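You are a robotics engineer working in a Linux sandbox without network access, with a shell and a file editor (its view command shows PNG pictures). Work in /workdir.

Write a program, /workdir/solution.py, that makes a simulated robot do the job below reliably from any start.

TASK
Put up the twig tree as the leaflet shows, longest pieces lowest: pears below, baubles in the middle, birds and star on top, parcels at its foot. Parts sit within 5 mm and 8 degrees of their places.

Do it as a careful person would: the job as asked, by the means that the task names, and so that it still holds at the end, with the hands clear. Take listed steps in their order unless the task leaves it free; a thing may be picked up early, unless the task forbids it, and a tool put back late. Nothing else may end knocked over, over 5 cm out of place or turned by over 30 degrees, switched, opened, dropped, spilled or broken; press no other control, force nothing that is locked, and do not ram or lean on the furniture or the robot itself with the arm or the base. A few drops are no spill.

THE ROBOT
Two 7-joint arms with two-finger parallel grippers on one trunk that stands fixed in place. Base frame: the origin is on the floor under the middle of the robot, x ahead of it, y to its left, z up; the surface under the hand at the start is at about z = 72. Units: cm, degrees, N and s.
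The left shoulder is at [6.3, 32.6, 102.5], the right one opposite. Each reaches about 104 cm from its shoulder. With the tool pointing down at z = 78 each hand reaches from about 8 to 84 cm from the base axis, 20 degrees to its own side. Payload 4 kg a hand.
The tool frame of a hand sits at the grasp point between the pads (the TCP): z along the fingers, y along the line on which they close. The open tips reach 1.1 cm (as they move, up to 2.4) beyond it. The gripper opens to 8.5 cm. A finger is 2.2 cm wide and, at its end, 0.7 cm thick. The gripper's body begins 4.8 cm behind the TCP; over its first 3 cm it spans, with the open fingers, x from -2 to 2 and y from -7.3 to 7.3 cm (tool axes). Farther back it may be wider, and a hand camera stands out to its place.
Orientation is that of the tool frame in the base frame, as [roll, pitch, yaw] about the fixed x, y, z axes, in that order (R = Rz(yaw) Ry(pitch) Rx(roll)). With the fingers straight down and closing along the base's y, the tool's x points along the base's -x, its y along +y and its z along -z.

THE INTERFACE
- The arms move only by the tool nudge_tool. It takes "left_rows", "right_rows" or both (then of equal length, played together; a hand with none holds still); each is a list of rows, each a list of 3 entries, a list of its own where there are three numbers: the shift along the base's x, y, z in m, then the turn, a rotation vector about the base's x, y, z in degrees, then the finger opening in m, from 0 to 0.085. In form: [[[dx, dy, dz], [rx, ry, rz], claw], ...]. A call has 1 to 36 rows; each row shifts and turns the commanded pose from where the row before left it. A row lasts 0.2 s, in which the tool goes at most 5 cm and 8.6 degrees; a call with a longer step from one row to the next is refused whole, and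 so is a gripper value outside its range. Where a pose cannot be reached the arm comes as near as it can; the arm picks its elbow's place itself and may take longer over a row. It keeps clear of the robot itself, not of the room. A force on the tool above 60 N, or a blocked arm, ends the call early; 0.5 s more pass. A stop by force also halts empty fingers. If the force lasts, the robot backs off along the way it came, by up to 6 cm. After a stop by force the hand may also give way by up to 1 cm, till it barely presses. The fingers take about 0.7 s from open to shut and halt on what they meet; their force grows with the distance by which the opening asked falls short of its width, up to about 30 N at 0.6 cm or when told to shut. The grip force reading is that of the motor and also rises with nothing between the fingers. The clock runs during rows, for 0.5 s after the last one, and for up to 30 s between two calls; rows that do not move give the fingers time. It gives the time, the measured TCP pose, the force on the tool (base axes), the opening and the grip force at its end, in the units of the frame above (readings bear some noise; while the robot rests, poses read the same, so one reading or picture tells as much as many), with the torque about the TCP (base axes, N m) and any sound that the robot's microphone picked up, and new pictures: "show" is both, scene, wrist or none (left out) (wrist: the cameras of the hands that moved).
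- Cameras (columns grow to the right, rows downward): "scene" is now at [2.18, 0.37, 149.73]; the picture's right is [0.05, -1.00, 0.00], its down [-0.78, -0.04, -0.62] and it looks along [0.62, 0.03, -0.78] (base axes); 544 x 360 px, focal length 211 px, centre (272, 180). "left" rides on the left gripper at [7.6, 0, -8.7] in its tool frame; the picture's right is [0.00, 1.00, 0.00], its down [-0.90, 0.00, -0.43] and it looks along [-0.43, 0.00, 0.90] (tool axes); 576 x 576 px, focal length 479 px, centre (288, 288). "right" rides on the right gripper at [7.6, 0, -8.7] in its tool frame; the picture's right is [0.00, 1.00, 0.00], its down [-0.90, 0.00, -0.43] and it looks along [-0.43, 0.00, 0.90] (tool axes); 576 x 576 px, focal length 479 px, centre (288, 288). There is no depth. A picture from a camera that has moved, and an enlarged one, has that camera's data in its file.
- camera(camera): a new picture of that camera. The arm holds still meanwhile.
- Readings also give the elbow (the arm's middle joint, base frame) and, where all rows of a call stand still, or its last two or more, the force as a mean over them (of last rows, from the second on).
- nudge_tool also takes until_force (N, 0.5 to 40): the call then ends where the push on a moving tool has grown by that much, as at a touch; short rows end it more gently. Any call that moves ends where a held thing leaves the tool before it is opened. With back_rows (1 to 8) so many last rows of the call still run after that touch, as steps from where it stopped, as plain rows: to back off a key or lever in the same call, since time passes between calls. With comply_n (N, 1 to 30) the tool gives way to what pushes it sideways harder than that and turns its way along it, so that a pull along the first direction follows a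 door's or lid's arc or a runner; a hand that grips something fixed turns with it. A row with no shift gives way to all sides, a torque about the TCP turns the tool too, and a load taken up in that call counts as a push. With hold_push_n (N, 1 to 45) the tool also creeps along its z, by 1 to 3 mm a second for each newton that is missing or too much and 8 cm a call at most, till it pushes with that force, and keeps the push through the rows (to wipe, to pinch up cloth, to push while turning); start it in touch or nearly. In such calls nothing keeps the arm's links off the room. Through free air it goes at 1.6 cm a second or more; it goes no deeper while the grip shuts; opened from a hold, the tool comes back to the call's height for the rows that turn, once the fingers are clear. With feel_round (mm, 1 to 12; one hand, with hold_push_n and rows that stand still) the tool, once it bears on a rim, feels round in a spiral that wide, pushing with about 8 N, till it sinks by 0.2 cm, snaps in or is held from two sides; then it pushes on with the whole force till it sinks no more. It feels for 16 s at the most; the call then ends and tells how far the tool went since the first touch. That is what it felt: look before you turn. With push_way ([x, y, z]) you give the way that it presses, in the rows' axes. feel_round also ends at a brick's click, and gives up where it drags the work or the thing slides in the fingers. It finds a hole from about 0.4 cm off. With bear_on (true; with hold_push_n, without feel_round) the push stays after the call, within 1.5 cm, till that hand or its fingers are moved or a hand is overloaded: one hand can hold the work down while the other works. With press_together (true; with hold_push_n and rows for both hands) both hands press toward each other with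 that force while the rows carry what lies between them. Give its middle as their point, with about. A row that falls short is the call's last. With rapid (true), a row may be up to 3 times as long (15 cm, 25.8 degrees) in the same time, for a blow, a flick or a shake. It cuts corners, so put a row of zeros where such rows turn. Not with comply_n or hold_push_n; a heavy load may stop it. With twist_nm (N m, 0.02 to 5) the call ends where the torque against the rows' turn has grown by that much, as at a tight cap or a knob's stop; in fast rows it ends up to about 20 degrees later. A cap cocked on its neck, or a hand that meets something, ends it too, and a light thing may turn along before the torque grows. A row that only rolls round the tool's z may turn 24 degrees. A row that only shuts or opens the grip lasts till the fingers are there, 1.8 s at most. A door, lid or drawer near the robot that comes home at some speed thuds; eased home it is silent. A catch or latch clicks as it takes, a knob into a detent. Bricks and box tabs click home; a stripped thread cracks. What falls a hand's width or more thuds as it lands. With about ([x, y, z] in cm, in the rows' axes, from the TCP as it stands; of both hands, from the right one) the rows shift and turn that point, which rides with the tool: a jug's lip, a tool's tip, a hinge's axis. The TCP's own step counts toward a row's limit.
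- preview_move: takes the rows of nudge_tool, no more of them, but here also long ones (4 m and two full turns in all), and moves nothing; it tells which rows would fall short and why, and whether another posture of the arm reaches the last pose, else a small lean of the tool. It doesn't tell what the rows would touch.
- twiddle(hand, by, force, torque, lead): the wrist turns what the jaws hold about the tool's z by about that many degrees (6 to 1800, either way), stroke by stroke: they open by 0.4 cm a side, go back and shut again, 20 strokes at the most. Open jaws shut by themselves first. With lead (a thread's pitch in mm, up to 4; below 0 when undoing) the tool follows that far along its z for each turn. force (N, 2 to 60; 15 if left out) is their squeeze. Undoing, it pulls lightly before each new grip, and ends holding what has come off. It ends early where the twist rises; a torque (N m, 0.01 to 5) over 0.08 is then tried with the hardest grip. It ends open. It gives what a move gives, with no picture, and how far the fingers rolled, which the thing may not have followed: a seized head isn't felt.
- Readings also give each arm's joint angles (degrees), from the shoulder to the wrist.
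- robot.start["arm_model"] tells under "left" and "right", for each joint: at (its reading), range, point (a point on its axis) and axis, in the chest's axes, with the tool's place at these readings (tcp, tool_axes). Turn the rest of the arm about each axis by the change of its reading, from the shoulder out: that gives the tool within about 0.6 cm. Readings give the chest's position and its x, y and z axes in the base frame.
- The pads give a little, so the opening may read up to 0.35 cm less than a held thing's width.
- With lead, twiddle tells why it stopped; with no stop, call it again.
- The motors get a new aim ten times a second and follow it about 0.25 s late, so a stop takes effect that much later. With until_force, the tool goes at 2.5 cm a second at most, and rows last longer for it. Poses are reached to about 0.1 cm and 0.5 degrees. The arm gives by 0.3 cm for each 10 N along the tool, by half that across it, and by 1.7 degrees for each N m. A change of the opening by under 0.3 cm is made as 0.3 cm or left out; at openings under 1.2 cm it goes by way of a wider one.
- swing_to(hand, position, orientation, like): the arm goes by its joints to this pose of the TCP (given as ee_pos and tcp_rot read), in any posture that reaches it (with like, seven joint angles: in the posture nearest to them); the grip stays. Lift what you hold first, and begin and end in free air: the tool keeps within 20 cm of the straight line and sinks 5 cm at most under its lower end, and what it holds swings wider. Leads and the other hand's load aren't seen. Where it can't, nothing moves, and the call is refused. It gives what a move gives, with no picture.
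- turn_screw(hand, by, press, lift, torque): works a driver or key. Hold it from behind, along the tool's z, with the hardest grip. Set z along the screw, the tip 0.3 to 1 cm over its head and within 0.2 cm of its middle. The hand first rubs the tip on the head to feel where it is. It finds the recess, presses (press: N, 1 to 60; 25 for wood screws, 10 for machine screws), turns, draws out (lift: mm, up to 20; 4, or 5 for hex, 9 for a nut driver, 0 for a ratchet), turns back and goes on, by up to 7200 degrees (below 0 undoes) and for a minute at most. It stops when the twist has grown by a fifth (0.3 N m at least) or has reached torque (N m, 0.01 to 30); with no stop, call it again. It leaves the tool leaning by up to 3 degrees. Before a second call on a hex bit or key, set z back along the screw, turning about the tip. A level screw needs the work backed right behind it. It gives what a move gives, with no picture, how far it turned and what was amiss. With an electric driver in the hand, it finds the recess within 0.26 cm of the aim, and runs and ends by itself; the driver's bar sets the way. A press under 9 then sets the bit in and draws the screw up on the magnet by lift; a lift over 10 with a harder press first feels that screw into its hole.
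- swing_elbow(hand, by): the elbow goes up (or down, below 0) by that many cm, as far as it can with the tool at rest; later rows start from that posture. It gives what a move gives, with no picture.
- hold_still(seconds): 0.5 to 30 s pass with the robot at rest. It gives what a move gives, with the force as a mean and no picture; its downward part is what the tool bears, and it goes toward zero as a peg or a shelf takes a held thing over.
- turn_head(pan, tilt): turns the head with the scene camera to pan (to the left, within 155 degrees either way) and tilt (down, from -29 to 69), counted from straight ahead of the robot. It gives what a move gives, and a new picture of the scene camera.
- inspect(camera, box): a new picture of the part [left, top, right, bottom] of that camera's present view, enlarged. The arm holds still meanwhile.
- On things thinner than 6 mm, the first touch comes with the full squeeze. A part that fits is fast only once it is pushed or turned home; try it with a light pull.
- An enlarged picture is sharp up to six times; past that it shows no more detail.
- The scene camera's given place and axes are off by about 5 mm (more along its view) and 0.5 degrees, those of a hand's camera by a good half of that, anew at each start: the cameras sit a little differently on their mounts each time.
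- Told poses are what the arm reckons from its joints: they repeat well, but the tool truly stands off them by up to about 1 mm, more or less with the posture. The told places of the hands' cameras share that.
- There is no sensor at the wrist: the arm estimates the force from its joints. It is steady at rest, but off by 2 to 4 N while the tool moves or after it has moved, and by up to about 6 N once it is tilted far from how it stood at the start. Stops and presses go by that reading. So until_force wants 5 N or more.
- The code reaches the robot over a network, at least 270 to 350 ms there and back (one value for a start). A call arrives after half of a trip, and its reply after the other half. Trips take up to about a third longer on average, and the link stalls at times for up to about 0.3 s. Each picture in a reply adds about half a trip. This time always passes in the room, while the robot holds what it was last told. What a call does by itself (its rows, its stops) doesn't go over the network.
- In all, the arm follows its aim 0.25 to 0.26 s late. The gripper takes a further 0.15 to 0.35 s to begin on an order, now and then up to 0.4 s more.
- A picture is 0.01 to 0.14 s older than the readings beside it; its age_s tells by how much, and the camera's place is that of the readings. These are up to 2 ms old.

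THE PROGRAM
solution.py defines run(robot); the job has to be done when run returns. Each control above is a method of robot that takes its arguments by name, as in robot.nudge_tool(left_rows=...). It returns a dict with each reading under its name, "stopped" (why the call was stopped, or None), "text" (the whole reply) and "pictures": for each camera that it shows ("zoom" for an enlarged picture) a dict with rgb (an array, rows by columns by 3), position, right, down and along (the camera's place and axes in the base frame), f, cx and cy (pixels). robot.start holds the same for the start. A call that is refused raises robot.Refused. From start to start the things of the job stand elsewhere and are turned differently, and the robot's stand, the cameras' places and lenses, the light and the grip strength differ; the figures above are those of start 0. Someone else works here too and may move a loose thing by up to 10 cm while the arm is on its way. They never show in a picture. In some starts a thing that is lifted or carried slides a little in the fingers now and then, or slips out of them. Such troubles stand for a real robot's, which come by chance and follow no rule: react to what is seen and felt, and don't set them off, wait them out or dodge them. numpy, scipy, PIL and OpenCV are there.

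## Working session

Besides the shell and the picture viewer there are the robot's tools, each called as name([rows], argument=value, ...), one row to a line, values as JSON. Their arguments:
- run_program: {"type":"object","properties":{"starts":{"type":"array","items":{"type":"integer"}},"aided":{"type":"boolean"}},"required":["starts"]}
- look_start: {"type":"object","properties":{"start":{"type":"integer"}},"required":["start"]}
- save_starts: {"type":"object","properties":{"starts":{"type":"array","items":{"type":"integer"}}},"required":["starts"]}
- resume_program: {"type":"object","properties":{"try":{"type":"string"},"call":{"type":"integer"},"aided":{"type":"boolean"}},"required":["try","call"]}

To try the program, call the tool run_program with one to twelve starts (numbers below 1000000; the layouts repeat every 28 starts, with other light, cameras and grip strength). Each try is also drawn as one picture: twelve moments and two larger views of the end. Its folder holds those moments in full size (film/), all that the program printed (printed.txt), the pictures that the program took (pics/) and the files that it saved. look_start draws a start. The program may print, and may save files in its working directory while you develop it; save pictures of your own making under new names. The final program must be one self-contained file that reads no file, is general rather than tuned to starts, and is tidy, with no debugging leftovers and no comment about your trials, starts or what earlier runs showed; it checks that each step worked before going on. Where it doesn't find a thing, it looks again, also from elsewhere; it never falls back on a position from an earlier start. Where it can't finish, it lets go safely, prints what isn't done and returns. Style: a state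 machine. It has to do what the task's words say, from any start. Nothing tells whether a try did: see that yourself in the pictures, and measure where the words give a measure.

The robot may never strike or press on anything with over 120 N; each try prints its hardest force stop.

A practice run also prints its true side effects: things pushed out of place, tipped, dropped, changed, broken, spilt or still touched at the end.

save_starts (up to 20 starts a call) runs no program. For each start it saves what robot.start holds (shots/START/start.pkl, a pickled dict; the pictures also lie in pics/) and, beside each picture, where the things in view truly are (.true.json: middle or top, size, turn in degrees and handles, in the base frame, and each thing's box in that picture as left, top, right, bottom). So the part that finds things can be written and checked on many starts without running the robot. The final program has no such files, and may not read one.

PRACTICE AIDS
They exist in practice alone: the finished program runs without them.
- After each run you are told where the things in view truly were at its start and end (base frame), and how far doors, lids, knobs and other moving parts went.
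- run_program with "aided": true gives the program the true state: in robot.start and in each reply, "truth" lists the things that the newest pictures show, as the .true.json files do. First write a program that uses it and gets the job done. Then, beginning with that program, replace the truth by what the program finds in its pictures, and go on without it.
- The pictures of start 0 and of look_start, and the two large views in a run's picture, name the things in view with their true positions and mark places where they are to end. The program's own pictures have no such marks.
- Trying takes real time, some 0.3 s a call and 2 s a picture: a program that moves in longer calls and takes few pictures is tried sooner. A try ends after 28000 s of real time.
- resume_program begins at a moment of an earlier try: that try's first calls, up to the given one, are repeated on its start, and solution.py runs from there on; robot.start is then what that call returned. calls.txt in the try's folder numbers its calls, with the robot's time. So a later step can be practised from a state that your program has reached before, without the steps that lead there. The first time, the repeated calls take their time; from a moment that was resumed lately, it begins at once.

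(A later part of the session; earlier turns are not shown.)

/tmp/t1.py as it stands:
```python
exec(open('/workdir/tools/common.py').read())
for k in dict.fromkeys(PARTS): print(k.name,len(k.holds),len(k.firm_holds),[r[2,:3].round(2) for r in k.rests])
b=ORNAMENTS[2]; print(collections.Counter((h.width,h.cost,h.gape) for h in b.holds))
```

```bash
cd /workdir; cat src/d_find.py; cat tools/load.py; cat exp/t1.py exp/w5.py exp/w3.py
```

```text
# ---------------------------------------------------------------------------
# Finding things: paints in the pictures, their evidence in space, and a search for each kind's pose.
# ---------------------------------------------------------------------------

PLAUSIBLE, LIKELY, SURE = 0.2, 0.35, 0.45  # Merits of a sighting.
SPAN = 67  # The survey covers the table so far to either side.
# Paint, weight, then the mean and the spread of (magenta, warmth, brightness), taken against the table's.
PALETTE = [
    (PLAIN, 20, -0.005, 0.015, 0.0, 0.018, 0.03, 0.1), (PLAIN, 8, 0.02, -0.04, 0.1, 0.016, 0.032, 0.12),
    (PLAIN, 6, 0.01, 0.0, -0.3, 0.021, 0.042, 0.2), (PLAIN, 0.5, -0.01, 0.1, -0.8, 0.03, 0.08, 0.4),
    (BARK, 1.4, 0.13, -0.02, -0.3, 0.028, 0.07, 0.25), (BARK, 0.8, 0.12, 0.13, -1.0, 0.04, 0.1, 0.35),
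    (GOLD, 0.3, -0.25, 0.23, 0.45, 0.09, 0.16, 0.2), (GOLD, 0.4, -0.41, 0.7, -0.28, 0.11, 0.17, 0.3),
    (GOLD, 0.4, -0.88, 1.4, -0.72, 0.2, 0.25, 0.3),
    (WHITE, 1, 0.06, -0.23, 0.6, 0.035, 0.04, 0.2), (WHITE, 1, 0.0, -0.14, -0.03, 0.045, 0.045, 0.22),
    (RED, 0.3, 1.3, 0.9, -0.63, 0.25, 0.2, 0.35), (RED, 0.3, 0.85, 0.44, 0.06, 0.2, 0.15, 0.25),
    (BLUE, 0.2, 0.01, -0.88, 0.36, 0.08, 0.2, 0.2), (BLUE, 0.3, 0.03, -1.37, -0.69, 0.1, 0.28, 0.4),
    (PURPLE, 0.3, 1.0, -0.6, -0.2, 0.2, 0.1, 0.5),
    (GREEN, 2, -0.52, -0.19, -0.15, 0.09, 0.05, 0.2), (GREEN, 0.3, -0.4, -0.15, -0.7, 0.15, 0.08, 0.4),
    (WOOD, 2, -0.035, 0.2, 0.4, 0.025, 0.055, 0.13), (WOOD, 0.4, -0.13, 0.04, 0.44, 0.05, 0.07, 0.09),
    (WOOD, 0.5, -0.06, 0.36, -0.23, 0.03, 0.08, 0.3), (BLACK, 1, 0.07, -0.33, -0.5, 0.04, 0.05, 0.35),
]
TINT_LOW, TINT_STEP, TINT_CELLS = np.array([-1.3, -1.9, -2.2]), np.array([0.015, 0.03, 0.08]), (190, 124, 42)


@functools.cache
def paint_table():
    """The likeliest paint for each cell of the tint space."""
    axes = np.ix_(*[low + step * (np.arange(n) + 0.5) for low, step, n in zip(TINT_LOW, TINT_STEP, TINT_CELLS)])
    best, table = np.zeros(TINT_CELLS), np.zeros(TINT_CELLS, np.uint8)
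    for paint, weight, *numbers in PALETTE:
        far = sum(((axis - mean) / spread) ** 2 for axis, mean, spread in zip(axes, numbers, numbers[3:]))
        odds = weight / np.prod(numbers[3:]) * (1 + far / 10) ** -6.5
        table[odds > best] = paint
        best = np.maximum(best, odds)
    return table


def tints(view):
    """Each pixel's magenta, warmth and brightness."""
    logs = np.log(cv2.GaussianBlur(view.rgb.astype(np.float32), (0, 0), 0.8) + 4)
    return cv2.transform(logs, np.array([[1, -2, 1], [1, 0, -1], [1 / 3, 1 / 3, 1 / 3]], np.float32))


def tints_against_table(view):
    """The tints less those of the table in the same picture, which are near what its camera saw of it before."""
    tint, before = tints(view), view.hand.table_tint
    sample = tint[::6, ::6].reshape(-1, 3)
    sample = sample[(np.abs(sample - before) < [0.1, 0.13, 1.0]).all(1)]
    return tint - (np.median(sample, axis=0) if len(sample) > 200 else before)


def silhouette(view, solids, margin):
    """The pixels that these (shape, pose) cover, and so many more around them."""
    covered = np.zeros(view.rgb.shape[:2], np.uint8)
    for shape, place in solids:
        for points in (apply(place, solid) for solid in shape.solids):
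            if view.local(points)[:, 2].min() > 1:
                loop = cv2.convexHull(view.project(points).astype(np.int32))
                cv2.fillConvexPoly(covered, loop, 1)
                cv2.polylines(covered, [loop], True, 1, 2 * margin + 1)
    return covered > 0


def paint_map(view, table=None, known=()):
    """The paint at each pixel; UNSEEN on the robot, beyond the table's outline and on known things."""
    cells = np.clip((tints_against_table(view) - TINT_LOW) / TINT_STEP, 0, np.subtract(TINT_CELLS, 1)).astype(np.intp)
    paints = paint_table()[cells[..., 0], cells[..., 1], cells[..., 2]]
    paints[silhouette(view, view.masks, 4)] = UNSEEN
    racks = [(shape, place) for shape, place in known if WOOD in shape.paints]
    if racks:
        paints[(paints == WOOD) & ~silhouette(view, racks, 3)] = GOLD
    for shape, place in known:
        covered = silhouette(view, [(shape, place)], 2)
        if covered.any():
            paints[covered & np.isin(paints, list({WHITE, *shape.paints} - {PLAIN, WOOD}))] = UNSEEN
    if table is not None:
        coarse = np.stack(np.meshgrid(*[np.arange(2, n, 4) for n in view.size]), -1)
        beyond = table_margin(table, view.on_level(coarse, TABLE)) < 0
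        paints[beyond.repeat(4, 0).repeat(4, 1)[:view.size[1], :view.size[0]]] = UNSEEN
    return paints


def tally(views, maps, corner, step, nx, ny):
    """How many views show each paint at each cell of a level grid."""
    counts = np.zeros((UNSEEN, ny * nx), np.float32)
    for view, paints in zip(views, maps):
        lens = np.array([[view.f, 0, view.centre[0]], [0, view.f, view.centre[1]], [0, 0, 1]])
        warp = lens @ np.column_stack([view.pose[0, :3] * step, view.pose[1, :3] * step, view.local(corner)])
        layer = cv2.warpPerspective(paints, warp, (nx, ny), flags=cv2.INTER_NEAREST | cv2.WARP_INVERSE_MAP,
                                    borderValue=UNSEEN).ravel()
        seen = np.flatnonzero(layer != UNSEEN)
        counts[layer[seen], seen] += 1
    return counts.reshape(UNSEEN, ny, nx)


def table_outline(views):
    """The near right and far left corner of the table top, as far as the views show it."""
    def extent(lines):
        return np.median([np.flatnonzero(line)[[0, -1]] for line in lines if line.any()], axis=0).astype(int)

    corner = np.array([0, -SPAN, TABLE])
    counts = tally(views, [paint_map(view) for view in views], corner, 0.5, 260, 4 * SPAN)
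    labels, count = ndimage.label(ndimage.binary_opening(counts[PLAIN] > 0.5 * counts.sum(0), np.ones((5, 5))))
    if not count:
        raise Trouble("the table is not to be seen")
    top = labels == 1 + np.bincount(labels.ravel())[1:].argmax()
    near, far = extent(top)
    return corner[:2] + 0.5 * np.column_stack([(near, far), extent(top.T[near:far])])


def table_margin(table, points):
    """How far inside the table's outline these points are."""
    return np.minimum(points[..., :2] - table[0], table[1] - points[..., :2]).min(-1)


class Volume:
    """For each paint and each small cell of a box: how well the views agree that the cell has that paint."""

    STEP = 0.3

    def __init__(self, views, low, high, table, known=()):
        self.views, self.low, self.known = list(views), np.asarray(low, float), list(known)
        nx, ny, nz = self.cells = np.ceil((high - self.low) / self.STEP).astype(int)
        self.evidence = np.zeros((UNSEEN, nz, ny, nx), np.int8)
        self._peaks = {}
        maps = [paint_map(view, table, [thing.solid for thing in known]) for view in views]
        for k in range(nz):
            corner = self.low + k * self.STEP * EZ
            counts = tally(views, maps, corner, self.STEP, nx, ny)
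            seen = counts.sum(0)
            votes = 0.8 * counts + 0.2 * seen - 1.2 * counts[PLAIN]
            votes[WHITE] += 0.7 * counts[PLAIN]  # In the shade, white has the tint of the table.
            votes[STEEL] = 0.7 * counts[WHITE] + 0.3 * seen
            if corner[2] > TABLE + 2.4:
                votes[BARK] -= 1.2 * counts[WOOD]
            self.evidence[:, k] = 100 * votes / (seen + 0.3)

    def peaks(self, paint, width):
        """Places where a lump of this paint, about so wide, stands out; the clearest first."""
        if (paint, width) not in self._peaks:
            size = (int(width / self.STEP) | 1,) * 2
            smooth = np.array([cv2.blur(layer.astype(np.int16), size) for layer in self.evidence[paint]])
            smooth = (smooth[:-2] + smooth[1:-1] + smooth[2:]) // 3
            cells = np.argwhere(smooth > 20)
            cells = cells[np.argsort(-smooth[tuple(cells.T)])]
            places, found = self.low + self.STEP * (cells[:, ::-1] + EZ), []
            while len(places) and len(found) < 150:
                found.append(places[0])
                places = places[(((places - places[0]) * [1, 1, 0.5]) ** 2).sum(1) > max(width, 1.2) ** 2]
            found = np.reshape(found, (-1, 3))
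            for shape, place in (thing.solid for thing in self.known):
                found = found[shape.heights(apply(inv(place), found)) > 0.2]
            self._peaks[paint, width] = found
        return self._peaks[paint, width]

    def score(self, kind, rots, origins):
        """The mean evidence at the kind's probes, for stacks of rotations and origins."""
        spots = np.reshape(rots, (-1, 3)).astype(np.float32) @ (kind.probes.T / self.STEP)
        spots = spots.reshape(*rots.shape[:-1], -1)
        spots += ((origins - self.low) / self.STEP + 0.5)[..., None].astype(np.float32)
        sunk = np.maximum(TABLE - self.low[2] - self.STEP * (spots[..., 2, :].min(-1) - 0.5), 0)
        index = kind.probe_paints.astype(np.int32)
        for k in (2, 1, 0):
            index = index * int(self.cells[k]) + spots[..., k, :].clip(0, self.cells[k] - 1).astype(np.int32)
        return self.evidence.take(index).mean(-1) / 100 - 0.3 * sunk

    def guesses(self, kind, count, level=None):
        """Rough poses for things of this kind, the likeliest first; upright ones if a level is given."""
        rng, upright = np.random.default_rng(0), level is not None
        anchor, paint, width = kind.anchor
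        tried = np.array([turn(EZ * yaw) for yaw in range(0, 360, 6)])
        if not upright:
            tried = all_turns(3000 if kind.shape.radius > 3 else 300)
        rots, origins = [], []
        for place in self.peaks(paint, width)[:20 * count]:
            at = place - tried @ anchor
            if upright:
                at[:, 2] = level
            best = np.argsort(-self.score(kind, tried, at))[:5]
            rots, origins = rots + list(tried[best]), origins + list(at[best])
        if not rots:
            return []
        rots, origins = np.array(rots), np.array(origins)
        freedom = np.array([1, 1, 0, 0, 0, 1] if upright else [1] * 6) * np.repeat([1, 1.5 / kind.shape.radius], 3)
        for size in np.geomspace(0.5 * max(width, 1.0), 0.08, 10):
            steps = rng.normal(size=(32, 6)) * freedom * size * (np.arange(32) > 0)[:, None]
            new_rots = Rotation.from_rotvec(steps[:, 3:]).as_matrix() @ rots[:, None]
            new_origins = (origins + rots @ kind.shape.centre)[:, None] + steps[:, :3] - new_rots @ kind.shape.centre
            scores = self.score(kind, new_rots, new_origins)
            rows = np.argsort(-scores.max(1))[:max(20 * count, int(0.8 * len(rots)))]
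            pick = rows, scores[rows].argmax(1)
            rots, origins, scores = new_rots[pick], new_origins[pick], scores[pick]
        guesses = []
        for place, score in zip(map(pose, origins, rots), scores):
            rivals = [other for other in guesses
                      if np.linalg.norm(apply(place, anchor) - apply(other, anchor)) < 2 * width + 1]
            if score > 0.15 and len(rivals) < 3 - upright and all(kind.apart(place, other) > 1.5 for other in rivals):
                guesses.append(place)
        return guesses[:count]


@functools.cache
def all_turns(count):
    return Rotation.random(count, random_state=0).as_matrix()


def best_views(views, shape, place, count):
    """The views that show most of a shape at this pose, at the largest size."""
    points = apply(place, shape.points[::max(1, len(shape.points) // 24)])
    shown = []
    for view in views:
        inside = view.inside(view.project(points))
        share = (inside & ~view.hidden(points)).mean() if inside.any() else 0
        shown.append(share ** 2 * view.scale(points.mean(0)))
    return [views[k] for k in np.argsort(shown)[::-1][:count] if shown[k] > 0.1 * max(shown)]


def sighting(volume, kind, place, upright, reaches):
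    """A thing fitted to the volume's views from this pose on. An upright one is given more credit."""
    body = Body(kind.shape, place, best_views(volume.views, kind.shape, place, 5), UPRIGHT if upright else FREE)
    fit([body], reaches, [thing.solid for thing in volume.known])
    colour = volume.score(kind, body.pose[:3, :3], body.pose[:3, 3])
    sunk = max(TABLE - 0.2 - apply(body.pose, kind.shape.firm_points)[:, 2].min(), 0)
    thing = Thing(kind, body.pose, (body.score + 0.08 * upright - sunk) * np.sqrt(max(colour, 0)), upright)
    thing.dev = (body.score, colour)  #D
    return thing


def jolted(kind, place, upright, rng):
    """The pose, moved and turned a little at random; now and then also rolled about the thing's length."""
    step = rng.normal(size=6) * ([1, 1, 0, 0, 0, 1] if upright else 1) * np.repeat([0.25, 12], 3)
    middle = kind.probes.mean(0)
    length = np.linalg.svd(kind.probes - middle)[2][0]
    roll = rng.uniform(-180, 180) if not upright and rng.random() < 0.5 else 0
    return shifted(place @ pose(middle, turn(roll * length)) @ pose(rot=turn(step[3:])) @ pose(-middle), step[:3])


def find(volume, wanted):
    """Things of the wanted kinds (a kind may be listed twice), the best founded first; some may be missing."""
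    def chosen():
        missing, found = list(wanted), []
        for thing in sorted(seen, key=lambda thing: -thing.merit):
            if thing.kind in missing and thing.merit > PLAUSIBLE and not any(map(thing.overlaps, volume.known + found)):
                missing.remove(thing.kind)
                found.append(thing)
        return found

    seen, rng = [], np.random.default_rng(0)
    for kind in dict.fromkeys(wanted):
        standing = TABLE - kind.shape.points[:, 2].min()
        reaches = (1.5, 0.8, 0.4, 0.2) if kind.flat else (0.8, 0.5, 0.3, 0.15)
        for level in (standing,) if kind.flat else (standing, RACK_TOP, None):
            guesses = volume.guesses(kind, (2 if level else 4) * wanted.count(kind) + 2, level)
            seen += [sighting(volume, kind, place, bool(level), reaches) for place in guesses]
    for thing in chosen():
        for k in range(0 if thing.merit > 0.7 else 3 if thing.merit > 0.55 else 18):
            upright = thing.upright and (thing.kind.flat or k % 3 == 0)
            place = jolted(thing.kind, thing.pose, upright, rng)
            seen.append(sighting(volume, thing.kind, place, upright, (0.8, 0.5, 0.3, 0.15)))
            thing = max(thing, seen[-1], key=lambda thing: thing.merit)
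    DEV.seen = seen  #D
    return chosen()


def search(views, low, high, table, wanted, known):
    """Finds the wanted things in a box. What is found for sure is masked, and the rest is looked for again."""
    found, missing = [], list(wanted)
    while missing:
        more = find(Volume(views, low, high, table, known + found), missing)
        sure = [thing for thing in more if thing.merit > SURE]
        if not sure:
            return found + more
        found += sure
        for thing in sure:
            missing.remove(thing.kind)
    return found


@functools.cache
def tumbles(kind):
    """Turns about its anchor that cover all the ways in which a thing may lie."""
    kept, anchor = [], kind.anchor[0]
    for rot in [*Rotation.create_group("O").as_matrix(), *all_turns(1500)]:
        if all(gap(kind.like(pose(rot=rot), other), other)[1] > (30 if kind.folds else 13) for other in kept):
            kept.append(pose(rot=rot))
    return pose(anchor) @ np.array(kept) @ pose(-anchor)


def find_turn(thing, views, others):
    """Fits a small part anew from turns all round, for views that show it large. It likely rests on the table."""
    def credit(body):
        off_table = abs(apply(body.pose, shape.points)[:, 2].min() - TABLE)
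        return (body.score - 0.55) * body.seen - 200 * min(off_table, 0.3) + 15 * (body in upright)

    shape, anchor = thing.kind.shape, thing.kind.anchor[0]
    upright = [Body(shape, yawed(yaw, apply(thing.pose, anchor) - anchor), views, (2, 2, 2, 0.2, 0.2, 30))
               for yaw in range(0, 360, 30)]
    bodies = upright + [Body(shape, place, views, pivot=anchor) for place in thing.pose @ tumbles(thing.kind)]
    for reaches, kept in (((0.6, 0.35, 0.2), 24), ((0.3, 0.15, 0.08), 1)):
        for body in bodies:
            fit([body], reaches, others)
        bodies = sorted(bodies, key=credit)[-kept:]
    return Thing(thing.kind, bodies[0].pose, bodies[0].score, angle(bodies[0].pose[:3, 2], EZ) < 2)
exec(open('/workdir/tools/common.py').read()); exec(open('/workdir/tools/shapefit.py').read())
class FakeRobot:
    class Refused(Exception): pass
    def __init__(s,n=3): s.start=pickle.load(open(f'/workdir/shots/{n}/start.pkl','rb'))
def arms(n=3):
    r=FakeRobot(n); L,R=Arm(r,'left'),Arm(r,'right'); L.other,R.other=R,L; return {'left':L,'right':R}
ARMS=arms()
def records(d):
    out=[]
    with open(f'/workdir/runs/{d}/log.pkl','rb') as f:
        while True:
            try: out.append(pickle.load(f))
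            except EOFError: return out
TINT={}
def mkview(r,mount=None):
    a=ARMS[r['hand']]; o=a.other; o.joints,o.tool,o.width=r['ojoints'],r['otool'],r['owidth']; T=r['told']
    v=View(dict(rgb=cv2.imdecode(r['jpg'],1),position=T[:3,3],along=T[:3,2],down=T[:3,1],f=r['f'],cx=r['centre'][0]+.5,cy=r['centre'][1]+.5),a)
    v.pose=shifted(v.told@(r['mount'] if mount is None else mount),r.get('offset',np.zeros(3)) if mount is None else 0); v.masks=[(gripper(r['width']),r['tool'])]+o.masks()
    v.tool,v.width=r['tool'],r['width']; return v
def views_of(d): return [mkview(r[2]) for r in records(d) if r[0]=='view']
exec(open('/workdir/tools/load.py').read())
DEV.on=False
d=sys.argv[1]
COL=np.array([(128,110,90),(90,50,30),(255,200,0),(255,255,255),(255,0,0),(0,0,255),(160,0,200),(0,160,0),(230,170,110),(0,0,0),(150,150,150),(0,255,255)],np.uint8)
R=[r for r in records(d) if r[0]=='view']
vs=[mkview(r[2]) for r in R[2:26]]
print(table_outline(vs))
corner=np.array([0,-SPAN,TABLE]); maps=[paint_map(v) for v in vs]
counts=tally(vs,maps,corner,0.5,260,4*SPAN)
top=COL[counts.argmax(0)]; top[counts.sum(0)==0]=(0,255,255)
pl=(255*(counts[PLAIN]>0.5*counts.sum(0))).astype(np.uint8)[...,None].repeat(3,2)
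ims=[cv2.resize(np.ascontiguousarray(x.transpose(1,0,2)[::-1,::-1]),(384,384),interpolation=cv2.INTER_NEAREST) for x in (top,pl)]
for k in (9,13,16): ims+=[cv2.resize(vs[k].rgb,(384,384)),cv2.resize(COL[maps[k]],(384,384))]
sheet(ims,4)
exec(open('/workdir/exp/w3.py').read().split("if __name__")[0])
import time
for d in sys.argv[1:]:
    vs,things=survey(d); table=table_outline(vs); t0=time.process_time()
    known=[t for t in things if t.kind.flat]
    found=search(vs,(*table[0],72.15),(*table[1],82),table,PARTS,known)
    bad=[(t.kind.name,round(t.merit,2)) for t in found if min([t.kind.apart(t.pose,o.pose) for o in things if o.kind is t.kind],default=9)>0.7]
    wp=[t for t in DEV.seen if t.kind.name=='white parcel']
    print(d,len(found),'min',[(t.kind.name,round(float(t.merit),2)) for t in sorted(found,key=lambda t:t.merit)[:2]],'white',[round(float(t.merit),2) for t in found if t.kind.name=='white parcel'],'differ',bad,'%.0fs'%(time.process_time()-t0),flush=True)
exec(open('/workdir/tools/load.py').read())
import re,collections
DEV.on=False
K={k.name:k for k in set(PARTS+RACKS+[BASE,LEAFLET])}
def survey(d):
    Rs=records(d); R=[r for r in Rs if r[0]=='view']
    later={h:[r for r in R if r[2]['hand']==h][-1][2] for h in ('left','right')}
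    locs=[r for r in Rs if r[0]=='locate']
    vs=[]
    for r in R:
        if 8<r[2]['call']<=locs[0][1] and len(vs)<24:
            v=mkview(r[2]); l=later[r[2]['hand']]; v.pose=shifted(v.told@l['mount'],l['offset']); vs.append(v)
    rec=locs[1][2]
    things=[Thing(K[n],p) for n,p in rec['others']]+[Thing(K[b[0]],b[1]) for b in rec['bodies']]
    return vs,things
if __name__=='__main__':
  S=collections.defaultdict(list)
  for d in sys.argv[1:]:
    vs,things=survey(d); table=table_outline(vs)
    known=[t for t in things if t.kind.flat]
    vol=Volume(vs,(*table[0],72.15),(*table[1],82),table,known)
    for t in things:
        if t.kind.flat: continue
        a,paint,width=t.kind.anchor; size=(int(width/.3)|1,)*2
        c=((apply(t.pose,a)-vol.low)/.3).round().astype(int)
        E=vol.evidence[paint][:,max(c[1]-15,0):c[1]+16,max(c[0]-15,0):c[0]+16]
        sm=np.array([cv2.blur(l.astype(np.int16),size) for l in E]); sm=(sm[:-2]+sm[1:-1]+sm[2:])//3
        S[t.kind.name].append((int(sm[max(c[2]-4,0):c[2]+3,12:19,12:19].max()),int(100*vol.score(t.kind,t.pose[:3,:3],t.pose[:3,3]))))
  for k,v in S.items(): print(k,'peak',sorted(x[0] for x in v)[:9],'score',sorted(x[1] for x in v)[:6])
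```

```bash
cd /workdir; cat src/e_arm.py; cat tools/common.py
```

```text
# ---------------------------------------------------------------------------
# The arms: kinematics, and the robot's controls.
# ---------------------------------------------------------------------------

UPPER_ARM, FOREARM, WRIST_TO_TCP = 42.08, 31.43, 30.95
JOINT_LOW = np.array([-172, -123, -172, 14, -172, 10, -171])
JOINT_HIGH = np.array([172, 123, 172, 142, 172, 114, 171])
SWIVEL = 55.0
DOWN = np.diag([-1.0, 1.0, -1.0])
CAMERA = pose((7.635, 0, -8.665), frame((-0.4302, 0, 0.9024), (-0.9024, 0, -0.4302)))
MOUNT_SLACK = (0.4, 0.4, 0.6, 0.5, 0.5, 0.5)


class Arm:
    """One arm with its hand and camera. `mount` is how the camera sits otherwise than it is told to,
    and `offset` how far the whole hand stands off its told place."""

    def __init__(self, robot, name):
        self.robot, self.name = robot, name
        self.side = 1 if name == "left" else -1
        model = robot.start["arm_model"][name]
        chest = pose(robot.start["chest position"], np.transpose(robot.start["chest axes"]))
        self.rest_joints = np.array(model["at"], float)
        self.rest_points, self.rest_axes = apply(chest, model["point"]), unit(model["axis"]) @ chest[:3, :3].T
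        self.rest_tool = chest @ pose(model["tcp"], frame(model["tool_axes"][2], model["tool_axes"][1]))
        self.skews = np.cross(np.eye(3), self.rest_axes[:, None])
        self.shoulder = self.rest_points[1]
        self.mount, self.offset = np.eye(4), np.zeros(3)
        self.other = self.load = self.hold = self.fingers = self.table_tint = None
        self.bias, self.sightings = np.zeros(3), 0
        self.read(robot.start)
        self.agree_with(View(robot.start["pictures"][name], self))
        self.opening = min(self.width, 8.5)

    def read(self, reply):
        def reading(key):
            return np.array(reply[f"{self.name}_{key}"], float)

        rot = Rotation.from_euler("xyz", reading("tcp_rot"), degrees=True).as_matrix()
        self.tool = pose(reading("ee_pos") + self.bias + self.offset, rot)
        self.joints = reading("joint angles")
        self.width = float(reading("width"))
        self.force = reading("wrist_force")  #D

    def corrected(self, camera):
        return shifted(camera @ self.mount, self.offset)

    def agree_with(self, view):
        """Takes the tool's pose from a new picture's camera, and learns the steady bias of the readings from that."""
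        tool = shifted(view.told @ inv(CAMERA), self.offset)
        self.sightings += 1
        self.bias = self.bias + (tool - self.tool)[:3, 3] / min(self.sightings, 8)
        self.tool = tool

    @property
    def home(self):
        """Where the hand waits, out of the way; with a load it stays over the table."""
        spot = (42, 41 * self.side, 104) if self.load else (40, 54 * self.side, 104)
        return pose(spot, turn(EY * -8) @ turn(EZ * -90 * self.side) @ DOWN)

    @property
    def load_pose(self):
        return self.tool @ inv(self.hold.tool)

    def holds_on(self):
        """Whether the fingers are still kept apart by their load."""
        return self.width > max(self.hold.width - 0.6, 0.25)

    def chain(self, joints):
        """The tool's pose, and a point on each joint's axis, and those axes."""
        change = np.radians(joints - self.rest_joints)[:, None, None]
        links = np.tile(np.eye(4), (7, 1, 1))
        links[:, :3, :3] += np.sin(change) * self.skews + (1 - np.cos(change)) * self.skews @ self.skews
        links[:, :3, 3] = self.rest_points - (links[:, :3, :3] @ self.rest_points[..., None])[..., 0]
        for k in range(1, 7):
            links[k] = links[k - 1] @ links[k]
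        points = (links[:, :3, :3] @ self.rest_points[..., None])[..., 0] + links[:, :3, 3]
        return links[6] @ self.rest_tool, points, (links[:, :3, :3] @ self.rest_axes[..., None])[..., 0]

    def swivel_axes(self, wrist):
        line = unit(wrist - self.shoulder)
        up = unit(EZ - line[..., 2:] * line)
        return line, up, self.side * np.cross(up, line)

    def swivel(self, joints):
        """How far the elbow leans outward from its highest place."""
        elbow, wrist = self.chain(joints)[1][[3, 5]]
        _, up, out = self.swivel_axes(wrist)
        return float(np.degrees(np.arctan2((elbow - self.shoulder) @ out, (elbow - self.shoulder) @ up)))

    @property
    def usual(self):
        """Whether shoulder, elbow and wrist are bent the way that `postures` has them."""
        return min(self.joints[1], self.joints[5], self.swivel(self.joints)) > 0

    def postures(self, tools, swivel=SWIVEL):
        """Joint angles, to a few degrees, for a stack of tool poses. Out of reach, the elbow's angle is 0."""
        def between(a, b, axis):
            return np.arctan2((np.cross(a, b) * axis).sum(-1), (a * b).sum(-1))

        tools = np.asarray(tools)
        hand = tools[..., :3, 2]
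        wrist = tools[..., :3, 3] - WRIST_TO_TCP * hand
        span = np.linalg.norm(wrist - self.shoulder, axis=-1, keepdims=True).clip(12, UPPER_ARM + FOREARM - 1e-3)
        line, up, out = self.swivel_axes(wrist)
        along = (UPPER_ARM ** 2 - FOREARM ** 2 + span ** 2) / (2 * span)
        cos, sin, _ = bearing(swivel)
        upper = unit(along * line + np.sqrt(UPPER_ARM ** 2 - along ** 2) * (cos * up + sin * out))
        fore = unit(span * line - UPPER_ARM * upper)
        hinges = [unit(np.cross(a, b)) for a, b in ((EZ, upper), (upper, fore), (fore, hand))]
        return [-self.side, 1, self.side, 1, self.side, 1, self.side] * np.degrees(np.stack([
            between(EY, hinges[0], EZ), between(EZ, upper, hinges[0]), between(hinges[0], hinges[1], upper),
            between(upper, fore, hinges[1]), between(hinges[1], hinges[2], fore), between(fore, hand, hinges[2]),
            between(hinges[2], -tools[..., :3, 1], hand)], -1))

    def ease(self, tools):
        """By how many degrees the joints stay clear of their limits over the usual range of the elbow;
        less where the wrist comes near the robot's trunk."""
        wrist = tools[..., :2, 3] - WRIST_TO_TCP * tools[..., :2, 2]
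        rooms = [joint_room(self.postures(tools, SWIVEL + more)) for more in (-10, 10)]
        return np.min(rooms + [3 * (np.linalg.norm(wrist, axis=-1) - 27), 3 * (wrist[..., 0] - 14)], axis=0)

    def follow(self, joints, path):
        """The postures along a path, as the robot picks them (least joint motion); None past a limit."""
        postures = []
        for target in path:
            for share in (0.5, 1.0):
                tool, points, axes = self.chain(joints)
                jacobian = np.hstack([np.cross(axes, tool[:3, 3] - points), axes]).T
                error = np.r_[target[:3, 3] - tool[:3, 3], cv2.Rodrigues(target[:3, :3] @ tool[:3, :3].T)[0][:, 0]]
                joints = joints + share * np.degrees(jacobian.T @ np.linalg.solve(jacobian @ jacobian.T, error))
            if joint_room(joints) < min(0, joint_room(self.joints) - 0.5):
                return None
            postures.append(joints)
        return postures

    def spine(self, tool, joints=None):
        """Points along the arm's links, from the middle of the upper arm to the back of the hand;
        in the usual posture for this pose unless another is given."""
        points = self.chain(self.postures(tool) if joints is None else joints)[1]
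        corners = [points[2], points[3], apply(tool, -WRIST_TO_TCP * EZ), apply(tool, -20 * EZ)]
        return np.vstack([np.linspace(a, b, n) for a, b, n in zip(corners, corners[1:], (5, 8, 4))])

    def call(self, control, **arguments):
        try:
            reply = getattr(self.robot, control)(**arguments)
        except self.robot.Refused as refusal:
            raise Trouble(f"{control} was refused: {refusal}") from refusal
        for arm in (self, self.other):
            if f"{arm.name}_ee_pos" in reply:
                arm.read(reply)
        return reply

    def play(self, path, **options):
        """Runs through these poses, a row each. Returns why the robot stopped early, or None."""
        poses = [self.tool] + list(path)
        rows = [[((b[:3, 3] - a[:3, 3]) / 100).tolist(), turn_vector(b[:3, :3] @ a[:3, :3].T).tolist(),
                 self.opening / 100] for a, b in zip(poses, poses[1:])]
        for k in range(0, len(rows), 36):
            stopped = self.call("nudge_tool", **{f"{self.name}_rows": rows[k:k + 36]}, **options)["stopped"]
            if stopped:
                return stopped
        return None

    def slide(self, target, step=2.0, **options):
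        """Goes straight to a pose."""
        return self.play(glide(self.tool, target, step, min(8.0, 4 * step)), **options)

    def grip(self, opening):
        self.opening = float(np.clip(opening, 0, 8.5))
        self.play([self.tool])

    def swing(self, target):
        """Goes to a pose by its joints, to end in the usual posture."""
        self.call("swing_to", hand=self.name, position=target[:3, 3].tolist(),
                  orientation=Rotation.from_matrix(target[:3, :3]).as_euler("xyz", degrees=True).tolist(),
                  like=self.postures(target).tolist())

    def set_elbow(self, joints):
        """Swings the elbow to where it is in this posture."""
        rise = self.chain(joints)[1][3, 2] - self.chain(self.joints)[1][3, 2]
        if abs(rise) > 1:
            self.call("swing_elbow", hand=self.name, by=float(rise))
        if not self.usual:
            raise Trouble(f"the {self.name} elbow has swung the wrong way")

    def masks(self):
        """This arm as (shape, pose), for what it hides in a picture."""
        elbow, wrist = self.chain(self.joints)[1][[3, 5]]
        links = [(rod(elbow, wrist, 6, 5.5, 8), BLACK), (rod(wrist, apply(self.tool, (0, 0, -20)), 5.5, 4.5, 8), BLACK)]
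        return [(gripper(self.width), self.tool), (Shape(links), np.eye(4))]

    def clouds(self):
        """This arm and its load as something to keep clear of."""
        hand = apply(self.tool, gripper(np.ceil(self.width)).skin(1.2))
        clouds = [(self.spine(self.tool, self.joints), 7.0), (hand, 0.5)]
        return clouds + [(apply(self.load_pose, self.load.kind.shape.skin(0.45)), 0.3)] if self.load else clouds

    def picture(self, target=None, radius=np.inf):
        """A picture from this hand, enlarged to show `radius` around the target if one is given."""
        zoom, lens = 1, self.robot.start["pictures"][self.name]
        size = len(lens["rgb"])
        if target is not None:
            local = apply(inv(self.tool @ CAMERA @ self.mount), target)
            zoom = max([1] + [z for z in (1.5, 2, 3, 4) if size / z > 2 * radius * lens["f"] / local[2]])
        if zoom > 1:
            side = int(size / zoom)
            corner = np.clip(size / 2 + lens["f"] * local[:2] / local[2] - side / 2, 0, size - side).astype(int)
            shot = self.call("inspect", camera=self.name, box=[*corner.tolist(), *(corner + side).tolist()])
            picture = shot["pictures"]["zoom"]
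        else:
            picture = self.call("camera", camera=self.name)["pictures"][self.name]
        view = View(picture, self)
        self.agree_with(view)
        view.masks = [(gripper(self.width), self.tool)] + self.other.masks()
        DEV.view(view)  #D
        return view

    def look_at_fingers(self):
        """Finds roughly how the camera sits, and its colour cast, from the half shut fingers over the table."""
        self.grip(3.0)
        view, found = self.picture(), []
        self.table_tint = np.median(tints(view)[:view.size[1] // 2].reshape(-1, 3), axis=0)
        view.masks, self.fingers = [], Body(finger_shape(self.width), self.tool, [view], FIXED)
        for guess in itertools.product((0, -0.4, 0.4), (0, -0.4, 0.4), (0,)):
            view.pose = view.told @ pose(guess)
            fit([self.fingers], (0.5, 0.3, 0.2, 0.1, 0.05, 0.03), loose=[([view], MOUNT_SLACK)], count=300)
            found.append((self.fingers.score, view.pose))
            if self.fingers.score > 0.88:
                break
        self.mount = inv(view.told) @ max(found, key=lambda pair: pair[0])[1]
        DEV.log("fingers", self.name, max(f[0] for f in found), len(found), show(self.mount))  #D
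        self.grip(8.5)

    def sight_base(self, base, views):
        """Finds closely how the camera sits, from its fingers and these views. Returns the base's pose as seen."""
        [view] = self.fingers.views
        view.pose = view.told @ self.mount
        body = Body(*base.solid, views, (1, 1, 1, 0.1, 0.1, 3))
        [change] = fit([self.fingers, body], (0.6, 0.4, 0.2, 0.1, 0.06, 0.04),
                       loose=[([view] + views, MOUNT_SLACK)], count=300)
        DEV.log("sight", self.name, np.array([hits.mean() for hits in body.hits.values()]), show(self.mount @ change), body.pose[:3, 3], self.fingers.score)  #D
        if sum(hits.mean() > CONFIRMED for hits in body.hits.values()) < 3:
            raise Trouble("the base is not seen well")
        self.mount = self.mount @ change
        return body.pose


def joint_room(joints):
    return np.minimum(joints - JOINT_LOW, JOINT_HIGH - joints).min(-1)


def swing_and_roll(a, b):
    """The turn from pose a to pose b: the swing of the z axis (a rotation vector), and the roll about it."""
    swing = swing_between(a[:3, 2], b[:3, 2])
    return swing, yaw_of((turn(swing) @ a[:3, :3]).T @ b[:3, :3])


def glide(a, b, step=4.0, turn_step=8.0, laps=0):
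    """Poses on the straight way from a to b, with `laps` more full turns about the tool's axis."""
    swing, roll = swing_and_roll(a, b)
    roll += 360 * laps
    shift = b[:3, 3] - a[:3, 3]
    count = int(max(np.linalg.norm(shift) / step, np.hypot(np.linalg.norm(swing), roll) / turn_step)) + 1
    return [pose(a[:3, 3] + t * shift, turn(t * swing) @ a[:3, :3] @ turn(t * roll * EZ))
            for t in np.arange(1, count + 1) / count]


import pickle,json,sys,time,glob,os
os.environ.setdefault('OPENBLAS_NUM_THREADS','1')
for _f in sorted(glob.glob('/workdir/src/[a-z]_*.py')):
    exec(compile(open(_f).read(),_f,'exec'))
np.set_printoptions(precision=3,suppress=True,linewidth=170)
def draw(view,items,sz=None,gamma=0.75,spacing=3,others=()):
    im=(255*(view.rgb/255.)**gamma).astype(np.uint8); k=1
    if sz: k=sz/im.shape[0]; im=cv2.resize(im,None,fx=k,fy=k,interpolation=cv2.INTER_AREA if k<1 else cv2.INTER_CUBIC)
    cols=[(0,255,255),(255,0,255),(0,255,0),(255,0,0)]
    for i,(sh,T) in enumerate(items):
        o=Outline(sh,T,view,spacing/k,[x for j,x in enumerate(items) if j!=i]+list(others))
        for p in ((view.project(apply(T,o.points))+0.5)*k-0.5).round().astype(int):
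            if 0<=p[0]<im.shape[1] and 0<=p[1]<im.shape[0]: im[p[1],p[0]]=cols[i%4]
    return im
def sheet(ims,cols=4,name='a',labels=None):
    ims=[i.copy() for i in ims]
    if labels:
        for im,l in zip(ims,labels): cv2.putText(im,str(l),(4,14),0,0.45,(255,255,0),1)
    H=max(i.shape[0] for i in ims); W=max(i.shape[1] for i in ims)
    ims=[np.pad(i,((0,H-i.shape[0]),(0,W-i.shape[1]),(0,0))) for i in ims]
    while len(ims)%cols: ims.append(np.zeros_like(ims[0]))
    cv2.imwrite(f'/workdir/view/{name}.png',np.vstack([np.hstack(ims[i:i+cols]) for i in range(0,len(ims),cols)])[...,::-1])
def triang(views,pix):
    A=np.zeros((3,3));b=np.zeros(3)
    for v,p in zip(views,pix):
        r=v.ray(p); M=np.eye(3)-np.outer(r,r); A+=M; b+=M@v.eye
    X=np.linalg.solve(A,b); return X,[float(np.linalg.norm(np.cross(v.ray(p),X-v.eye)).round(3)) for v,p in zip(views,pix)]
class _Dev:
    def log(s,*a): pass
    def view(s,v): pass
    def dump(s,r): pass
DEV=_Dev()
def crop(view,things,sz=200,pad=1.25,others=()):
    sh,T=things[0]; c=apply(T,sh.centre); r=max(sh.radius*pad,2.2)*view.scale(c); p=view.project(c); k=sz/(2*r)
    M=np.array([[k,0,sz/2-k*p[0]],[0,k,sz/2-k*p[1]]]); im=cv2.warpAffine((255*(view.rgb/255.)**0.75).astype(np.uint8),M,(sz,sz),flags=cv2.INTER_CUBIC if k>1 else cv2.INTER_LINEAR)
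    for i,(sh,T) in enumerate(things):
        o=Outline(sh,T,view,3/k,list(others)+[x for j,x in enumerate(things) if j!=i])
        for q in (view.project(apply(T,o.points))*k+M[:,2]).round().astype(int):
            if 0<=q.min() and q.max()<sz: im[q[1],q[0]]=[(0,255,255),(255,0,255),(0,255,0)][i%3]
    return im
```

```bash
cd /workdir; cat src/j_job.py
```

```text
# ---------------------------------------------------------------------------
# The job, as a state machine.
# ---------------------------------------------------------------------------

State = enum.Enum("State", "PREPARE SURVEY CHOOSE EXAMINE MAKE_ROOM MOVE_BASE REARRANGE PICK_UP CARRY HAND_OVER "
                           "SEAT VERIFY PUT_DOWN RECOVER LOOK_AGAIN INSPECT FINISH DONE")
MOST_TROUBLES, MOST_STATES, MOST_SURVEYS, MOST_SHIFTS = 40, 700, 8, 8
AWKWARD = 8.5


class Job:
    """Each state is a method that does its part and returns the next state. Trouble leads to RECOVER."""

    def __init__(self, robot):
        self.worker = Worker(robot)
        self.scene, self.planner, self.arms = self.worker.scene, self.worker.planner, self.worker.arms
        self.site = self.pick = self.step = self.exchange = self.trouble = self.suspect = None
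        self.placed, self.views = None, []
        self.room_made = self.inspected = False
        self.stuck, self.unsure, self.turn_known = [], [], set()
        self.troubles = self.surveys = self.hauls = self.fumbles = 0
        self.shifts = collections.Counter()

    def run(self):
        state = State.PREPARE
        for count in itertools.count():
            if state is State.DONE:
                return
            if self.troubles > MOST_TROUBLES or count > MOST_STATES:
                state = State.FINISH
            DEV.log("==", state.name, self.step.kind.name if self.step else "")  #D
            try:
                state = getattr(self, state.name.lower())()
            except (Trouble, ValueError, LookupError) as trouble:
                DEV.log("!! TROUBLE", trouble, "" if isinstance(trouble, Trouble) else traceback.format_exc())  #D
                self.troubles += 1
                self.trouble, state = trouble, State.DONE if state is State.FINISH else State.RECOVER

    @property
    def holder(self):
        return next((arm for arm in self.arms if arm.load), None)

    @property
    def tumbled(self):
        """The small parts that may lie otherwise than they seem to."""
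        return [part for part in self.scene.loose if part.kind in SMALL and part not in self.turn_known]

    def prepare(self):
        """Takes the hands aside, where each camera has a look at its fingers."""
        for arm in self.arms:
            arm.swing(pose((40, 42 * arm.side, 100), DOWN))
        for arm in self.arms:
            arm.look_at_fingers()
        return State.SURVEY

    def survey(self):
        """Looks over the whole table."""
        if self.surveys >= MOST_SURVEYS:
            return State.FINISH
        self.surveys += 1
        views = self.worker.survey_views(self.surveys - 1)
        if not self.scene.base:
            self.worker.calibrate(views)
        self.worker.take_stock(views, *self.scene.table, least=PLAUSIBLE)
        self.unsure = [part for part in self.scene.loose if part.merit < SURE]
        if not self.troubles:
            self.turn_known.update(part for part in self.scene.loose if part.upright and part.merit > SURE)
        return State.CHOOSE

    def choose(self):
        """Picks the next step of the leaflet and the part for it."""
        scene = self.scene
        if self.holder:
            return State.CARRY
        if not all(arm.fingers for arm in self.arms):
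            return State.PREPARE
        if self.unsure:
            self.suspect = self.unsure.pop().centre
            return State.LOOK_AGAIN
        if self.room_made:
            scene.claim()
        if self.tumbled:
            return State.EXAMINE
        if not self.room_made:
            incomplete = self.surveys == 1 and self.worker.missing(PARTS + RACKS + [LEAFLET])
            return State.SURVEY if incomplete or not scene.base else State.MAKE_ROOM
        steps = scene.open_steps()
        if not steps:
            return State.FINISH if self.inspected else State.INSPECT
        options = [(self.planner.pick_for(part, step), step)
                   for step in steps for part in scene.loose if part.kind is step.kind]
        if not options:
            return State.SURVEY
        self.pick, self.step = min(options, key=lambda option: option[0].cost)
        DEV.log("options", [round(float(o[0].cost), 1) for o in options])  #D
        return State.PICK_UP if self.pick.cost < AWKWARD else State.REARRANGE

    def examine(self):
        part = self.tumbled[0]
        self.turn_known.add(part)
        self.worker.examine(part)
        return State.CHOOSE

    def rearrange(self):
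        """The next part lies badly: moves it, or what hems it in, to a better place."""
        scene, planner = self.scene, self.planner
        parts = [part for part in scene.loose if part.kind in [step.kind for step in scene.open_steps()]]
        movable = [part for part in parts if self.shifts[part.kind] < MOST_SHIFTS]
        pick = cheapest(map(planner.any_pick, movable))
        if np.isfinite(self.pick.cost) and (np.isinf(pick.cost) or self.pick.thing in self.shifts):
            return State.PICK_UP
        if np.isinf(pick.cost):
            near = [thing for part in parts for thing in planner.hemming(part) if not self.shifts[thing]]
            pick = cheapest(map(planner.any_pick, near))
        if np.isinf(pick.cost):
            pick = cheapest(map(planner.makeshift_pick, movable))
        if np.isinf(pick.cost):
            self.suspect = parts[0].centre
            raise Trouble(f"the {parts[0].kind.name} cannot be gripped where it lies")
        return self.shift(pick)

    def shift(self, pick):
        self.pick, self.step = pick, None
        return State.PICK_UP

    def make_room(self):
        """Clears the way for the base to a site within easy reach, and takes away what the tree would shut in."""
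        scene, planner = self.scene, self.planner
        self.site = planner.site(self.stuck) if self.hauls < 3 else scene.base.pose[:3, 3]
        DEV.log("site", self.site, scene.base.pose[:3, 3])  #D
        if np.linalg.norm(self.site - scene.base.pose[:3, 3]) > 1:
            in_the_way = planner.in_the_way(self.site)
            if not in_the_way:
                return State.MOVE_BASE
            pick = cheapest(planner.any_pick(part) for part in in_the_way if self.shifts[part] < 2)
            if np.isfinite(pick.cost):
                return self.shift(pick)
            self.stuck += in_the_way
            return State.MAKE_ROOM
        for part in scene.loose:
            to_come = scene.clouds_to_come(max(step.stage for step in scene.steps if step.kind is part.kind))
            later = planner.any_pick(part, to_come).cost
            if later > 3 and self.shifts[part] < 2:
                pick = planner.any_pick(part)
                if pick.cost < later - 2:
                    return self.shift(pick)
        self.room_made = True
        return State.CHOOSE

    def move_base(self):
        pick = self.planner.haul(self.site)
        self.hauls += 1
        DEV.log("haul", pick.cost, pick.arm and pick.arm.name)  #D
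        if np.isfinite(pick.cost) and self.worker.take(pick):
            self.worker.draw_base(pick.arm, self.site)
        return State.CHOOSE

    def pick_up(self):
        DEV.log("pick", self.pick.thing.kind.name, self.pick.thing.pose[:3, 3], round(float(self.pick.cost), 1), self.pick.arm.name, self.pick.hold.width, self.pick.hold.gape, (self.pick.thing.pose @ self.pick.hold.tool)[:3, 2])  #D
        if not self.worker.take(self.pick):
            return State.CHOOSE
        self.worker.lift(self.pick.arm)
        self.fumbles = 0
        return State.CARRY

    def carry(self):
        """Decides where the held part goes: to its place, to the other hand, or back onto the table."""
        arm = self.holder
        if not self.step or self.fumbles > 3 or self.step not in self.scene.open_steps():
            return State.PUT_DOWN
        cost, hold = self.planner.berth(arm, self.step.place) if arm.hold.firm else (np.inf, None)
        if np.isfinite(cost):
            arm.hold = hold
            return State.SEAT
        self.exchange = self.planner.handing(arm, self.step)
        return State.HAND_OVER if np.isfinite(self.exchange.cost) else State.PUT_DOWN

    def hand_over(self):
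        self.fumbles += 1
        self.worker.hand_over(self.holder, self.exchange)
        return State.CARRY

    def seat(self):
        self.fumbles += 2
        self.placed, self.inspected = self.holder.load, False
        self.views = self.worker.seat(self.holder, self.step)
        return State.VERIFY

    def verify(self):
        if not self.worker.sits_right(self.placed, self.step, self.views):
            raise Astray(self.placed)
        self.step.part, self.step.sound = self.placed, True
        return State.CHOOSE

    def put_down(self):
        self.shifts.update([self.holder.load, self.holder.load.kind])
        self.turn_known.discard(self.holder.load)
        self.worker.put_down(self.holder, self.site)
        return State.CHOOSE

    def recover(self):
        """Frees the hands, and works out what has to be looked for."""
        worker, astray = self.worker, getattr(self.trouble, "thing", None)
        if astray:
            self.suspect = astray.centre
        for arm in self.arms:
            if arm.load:
                arm.grip(0)
            if arm.load and not arm.holds_on():
                self.suspect, arm.load = arm.tool[:3, 3], None
        if worker.aim:
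            self.planner.failed.append(worker.aim)
            worker.back_off(worker.aim[0])
        if astray and len(self.scene.tree) > 1 and astray in self.scene.tree + [self.placed]:
            return State.INSPECT
        return State.CHOOSE if self.suspect is None else State.LOOK_AGAIN

    def look_again(self):
        """Looks closely at a part of the table, and then at the tree if it stands near."""
        centre, self.suspect = np.r_[self.suspect[:2], TABLE + 1], None
        if self.holder:
            self.worker.park(self.holder)
        self.worker.take_stock(self.worker.views_around(centre), centre[:2] - 16, centre[:2] + 16)
        near_tree = self.scene.base and np.linalg.norm(self.scene.base.centre - centre) < 16
        return State.INSPECT if near_tree and len(self.scene.tree) > 4 else State.CHOOSE

    def inspect(self):
        self.suspect = None
        if self.holder:
            self.worker.park(self.holder)
        self.worker.inspect_tree()
        self.inspected = True
        return State.CHOOSE

    def finish(self):
        """Puts down what is still held, takes the hands away and tells what is not done."""
        for arm in self.arms:
            for _ in range(3):
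                try:
                    if arm.load and arm.holds_on():
                        self.worker.put_down(arm, self.site)
                    self.worker.park(arm)
                    break
                except Trouble as trouble:
                    self.planner.failed.append(self.worker.aim)
                    print(f"The {arm.name} arm is not yet clear: {trouble}.")
        undone = [step.kind.name for step in self.scene.steps if not (step.part and step.sound)]
        print(f"Not in place: {', '.join(undone)}." if undone else "The tree is up.")
        return State.DONE


def run(robot):
    Job(robot).run()
```

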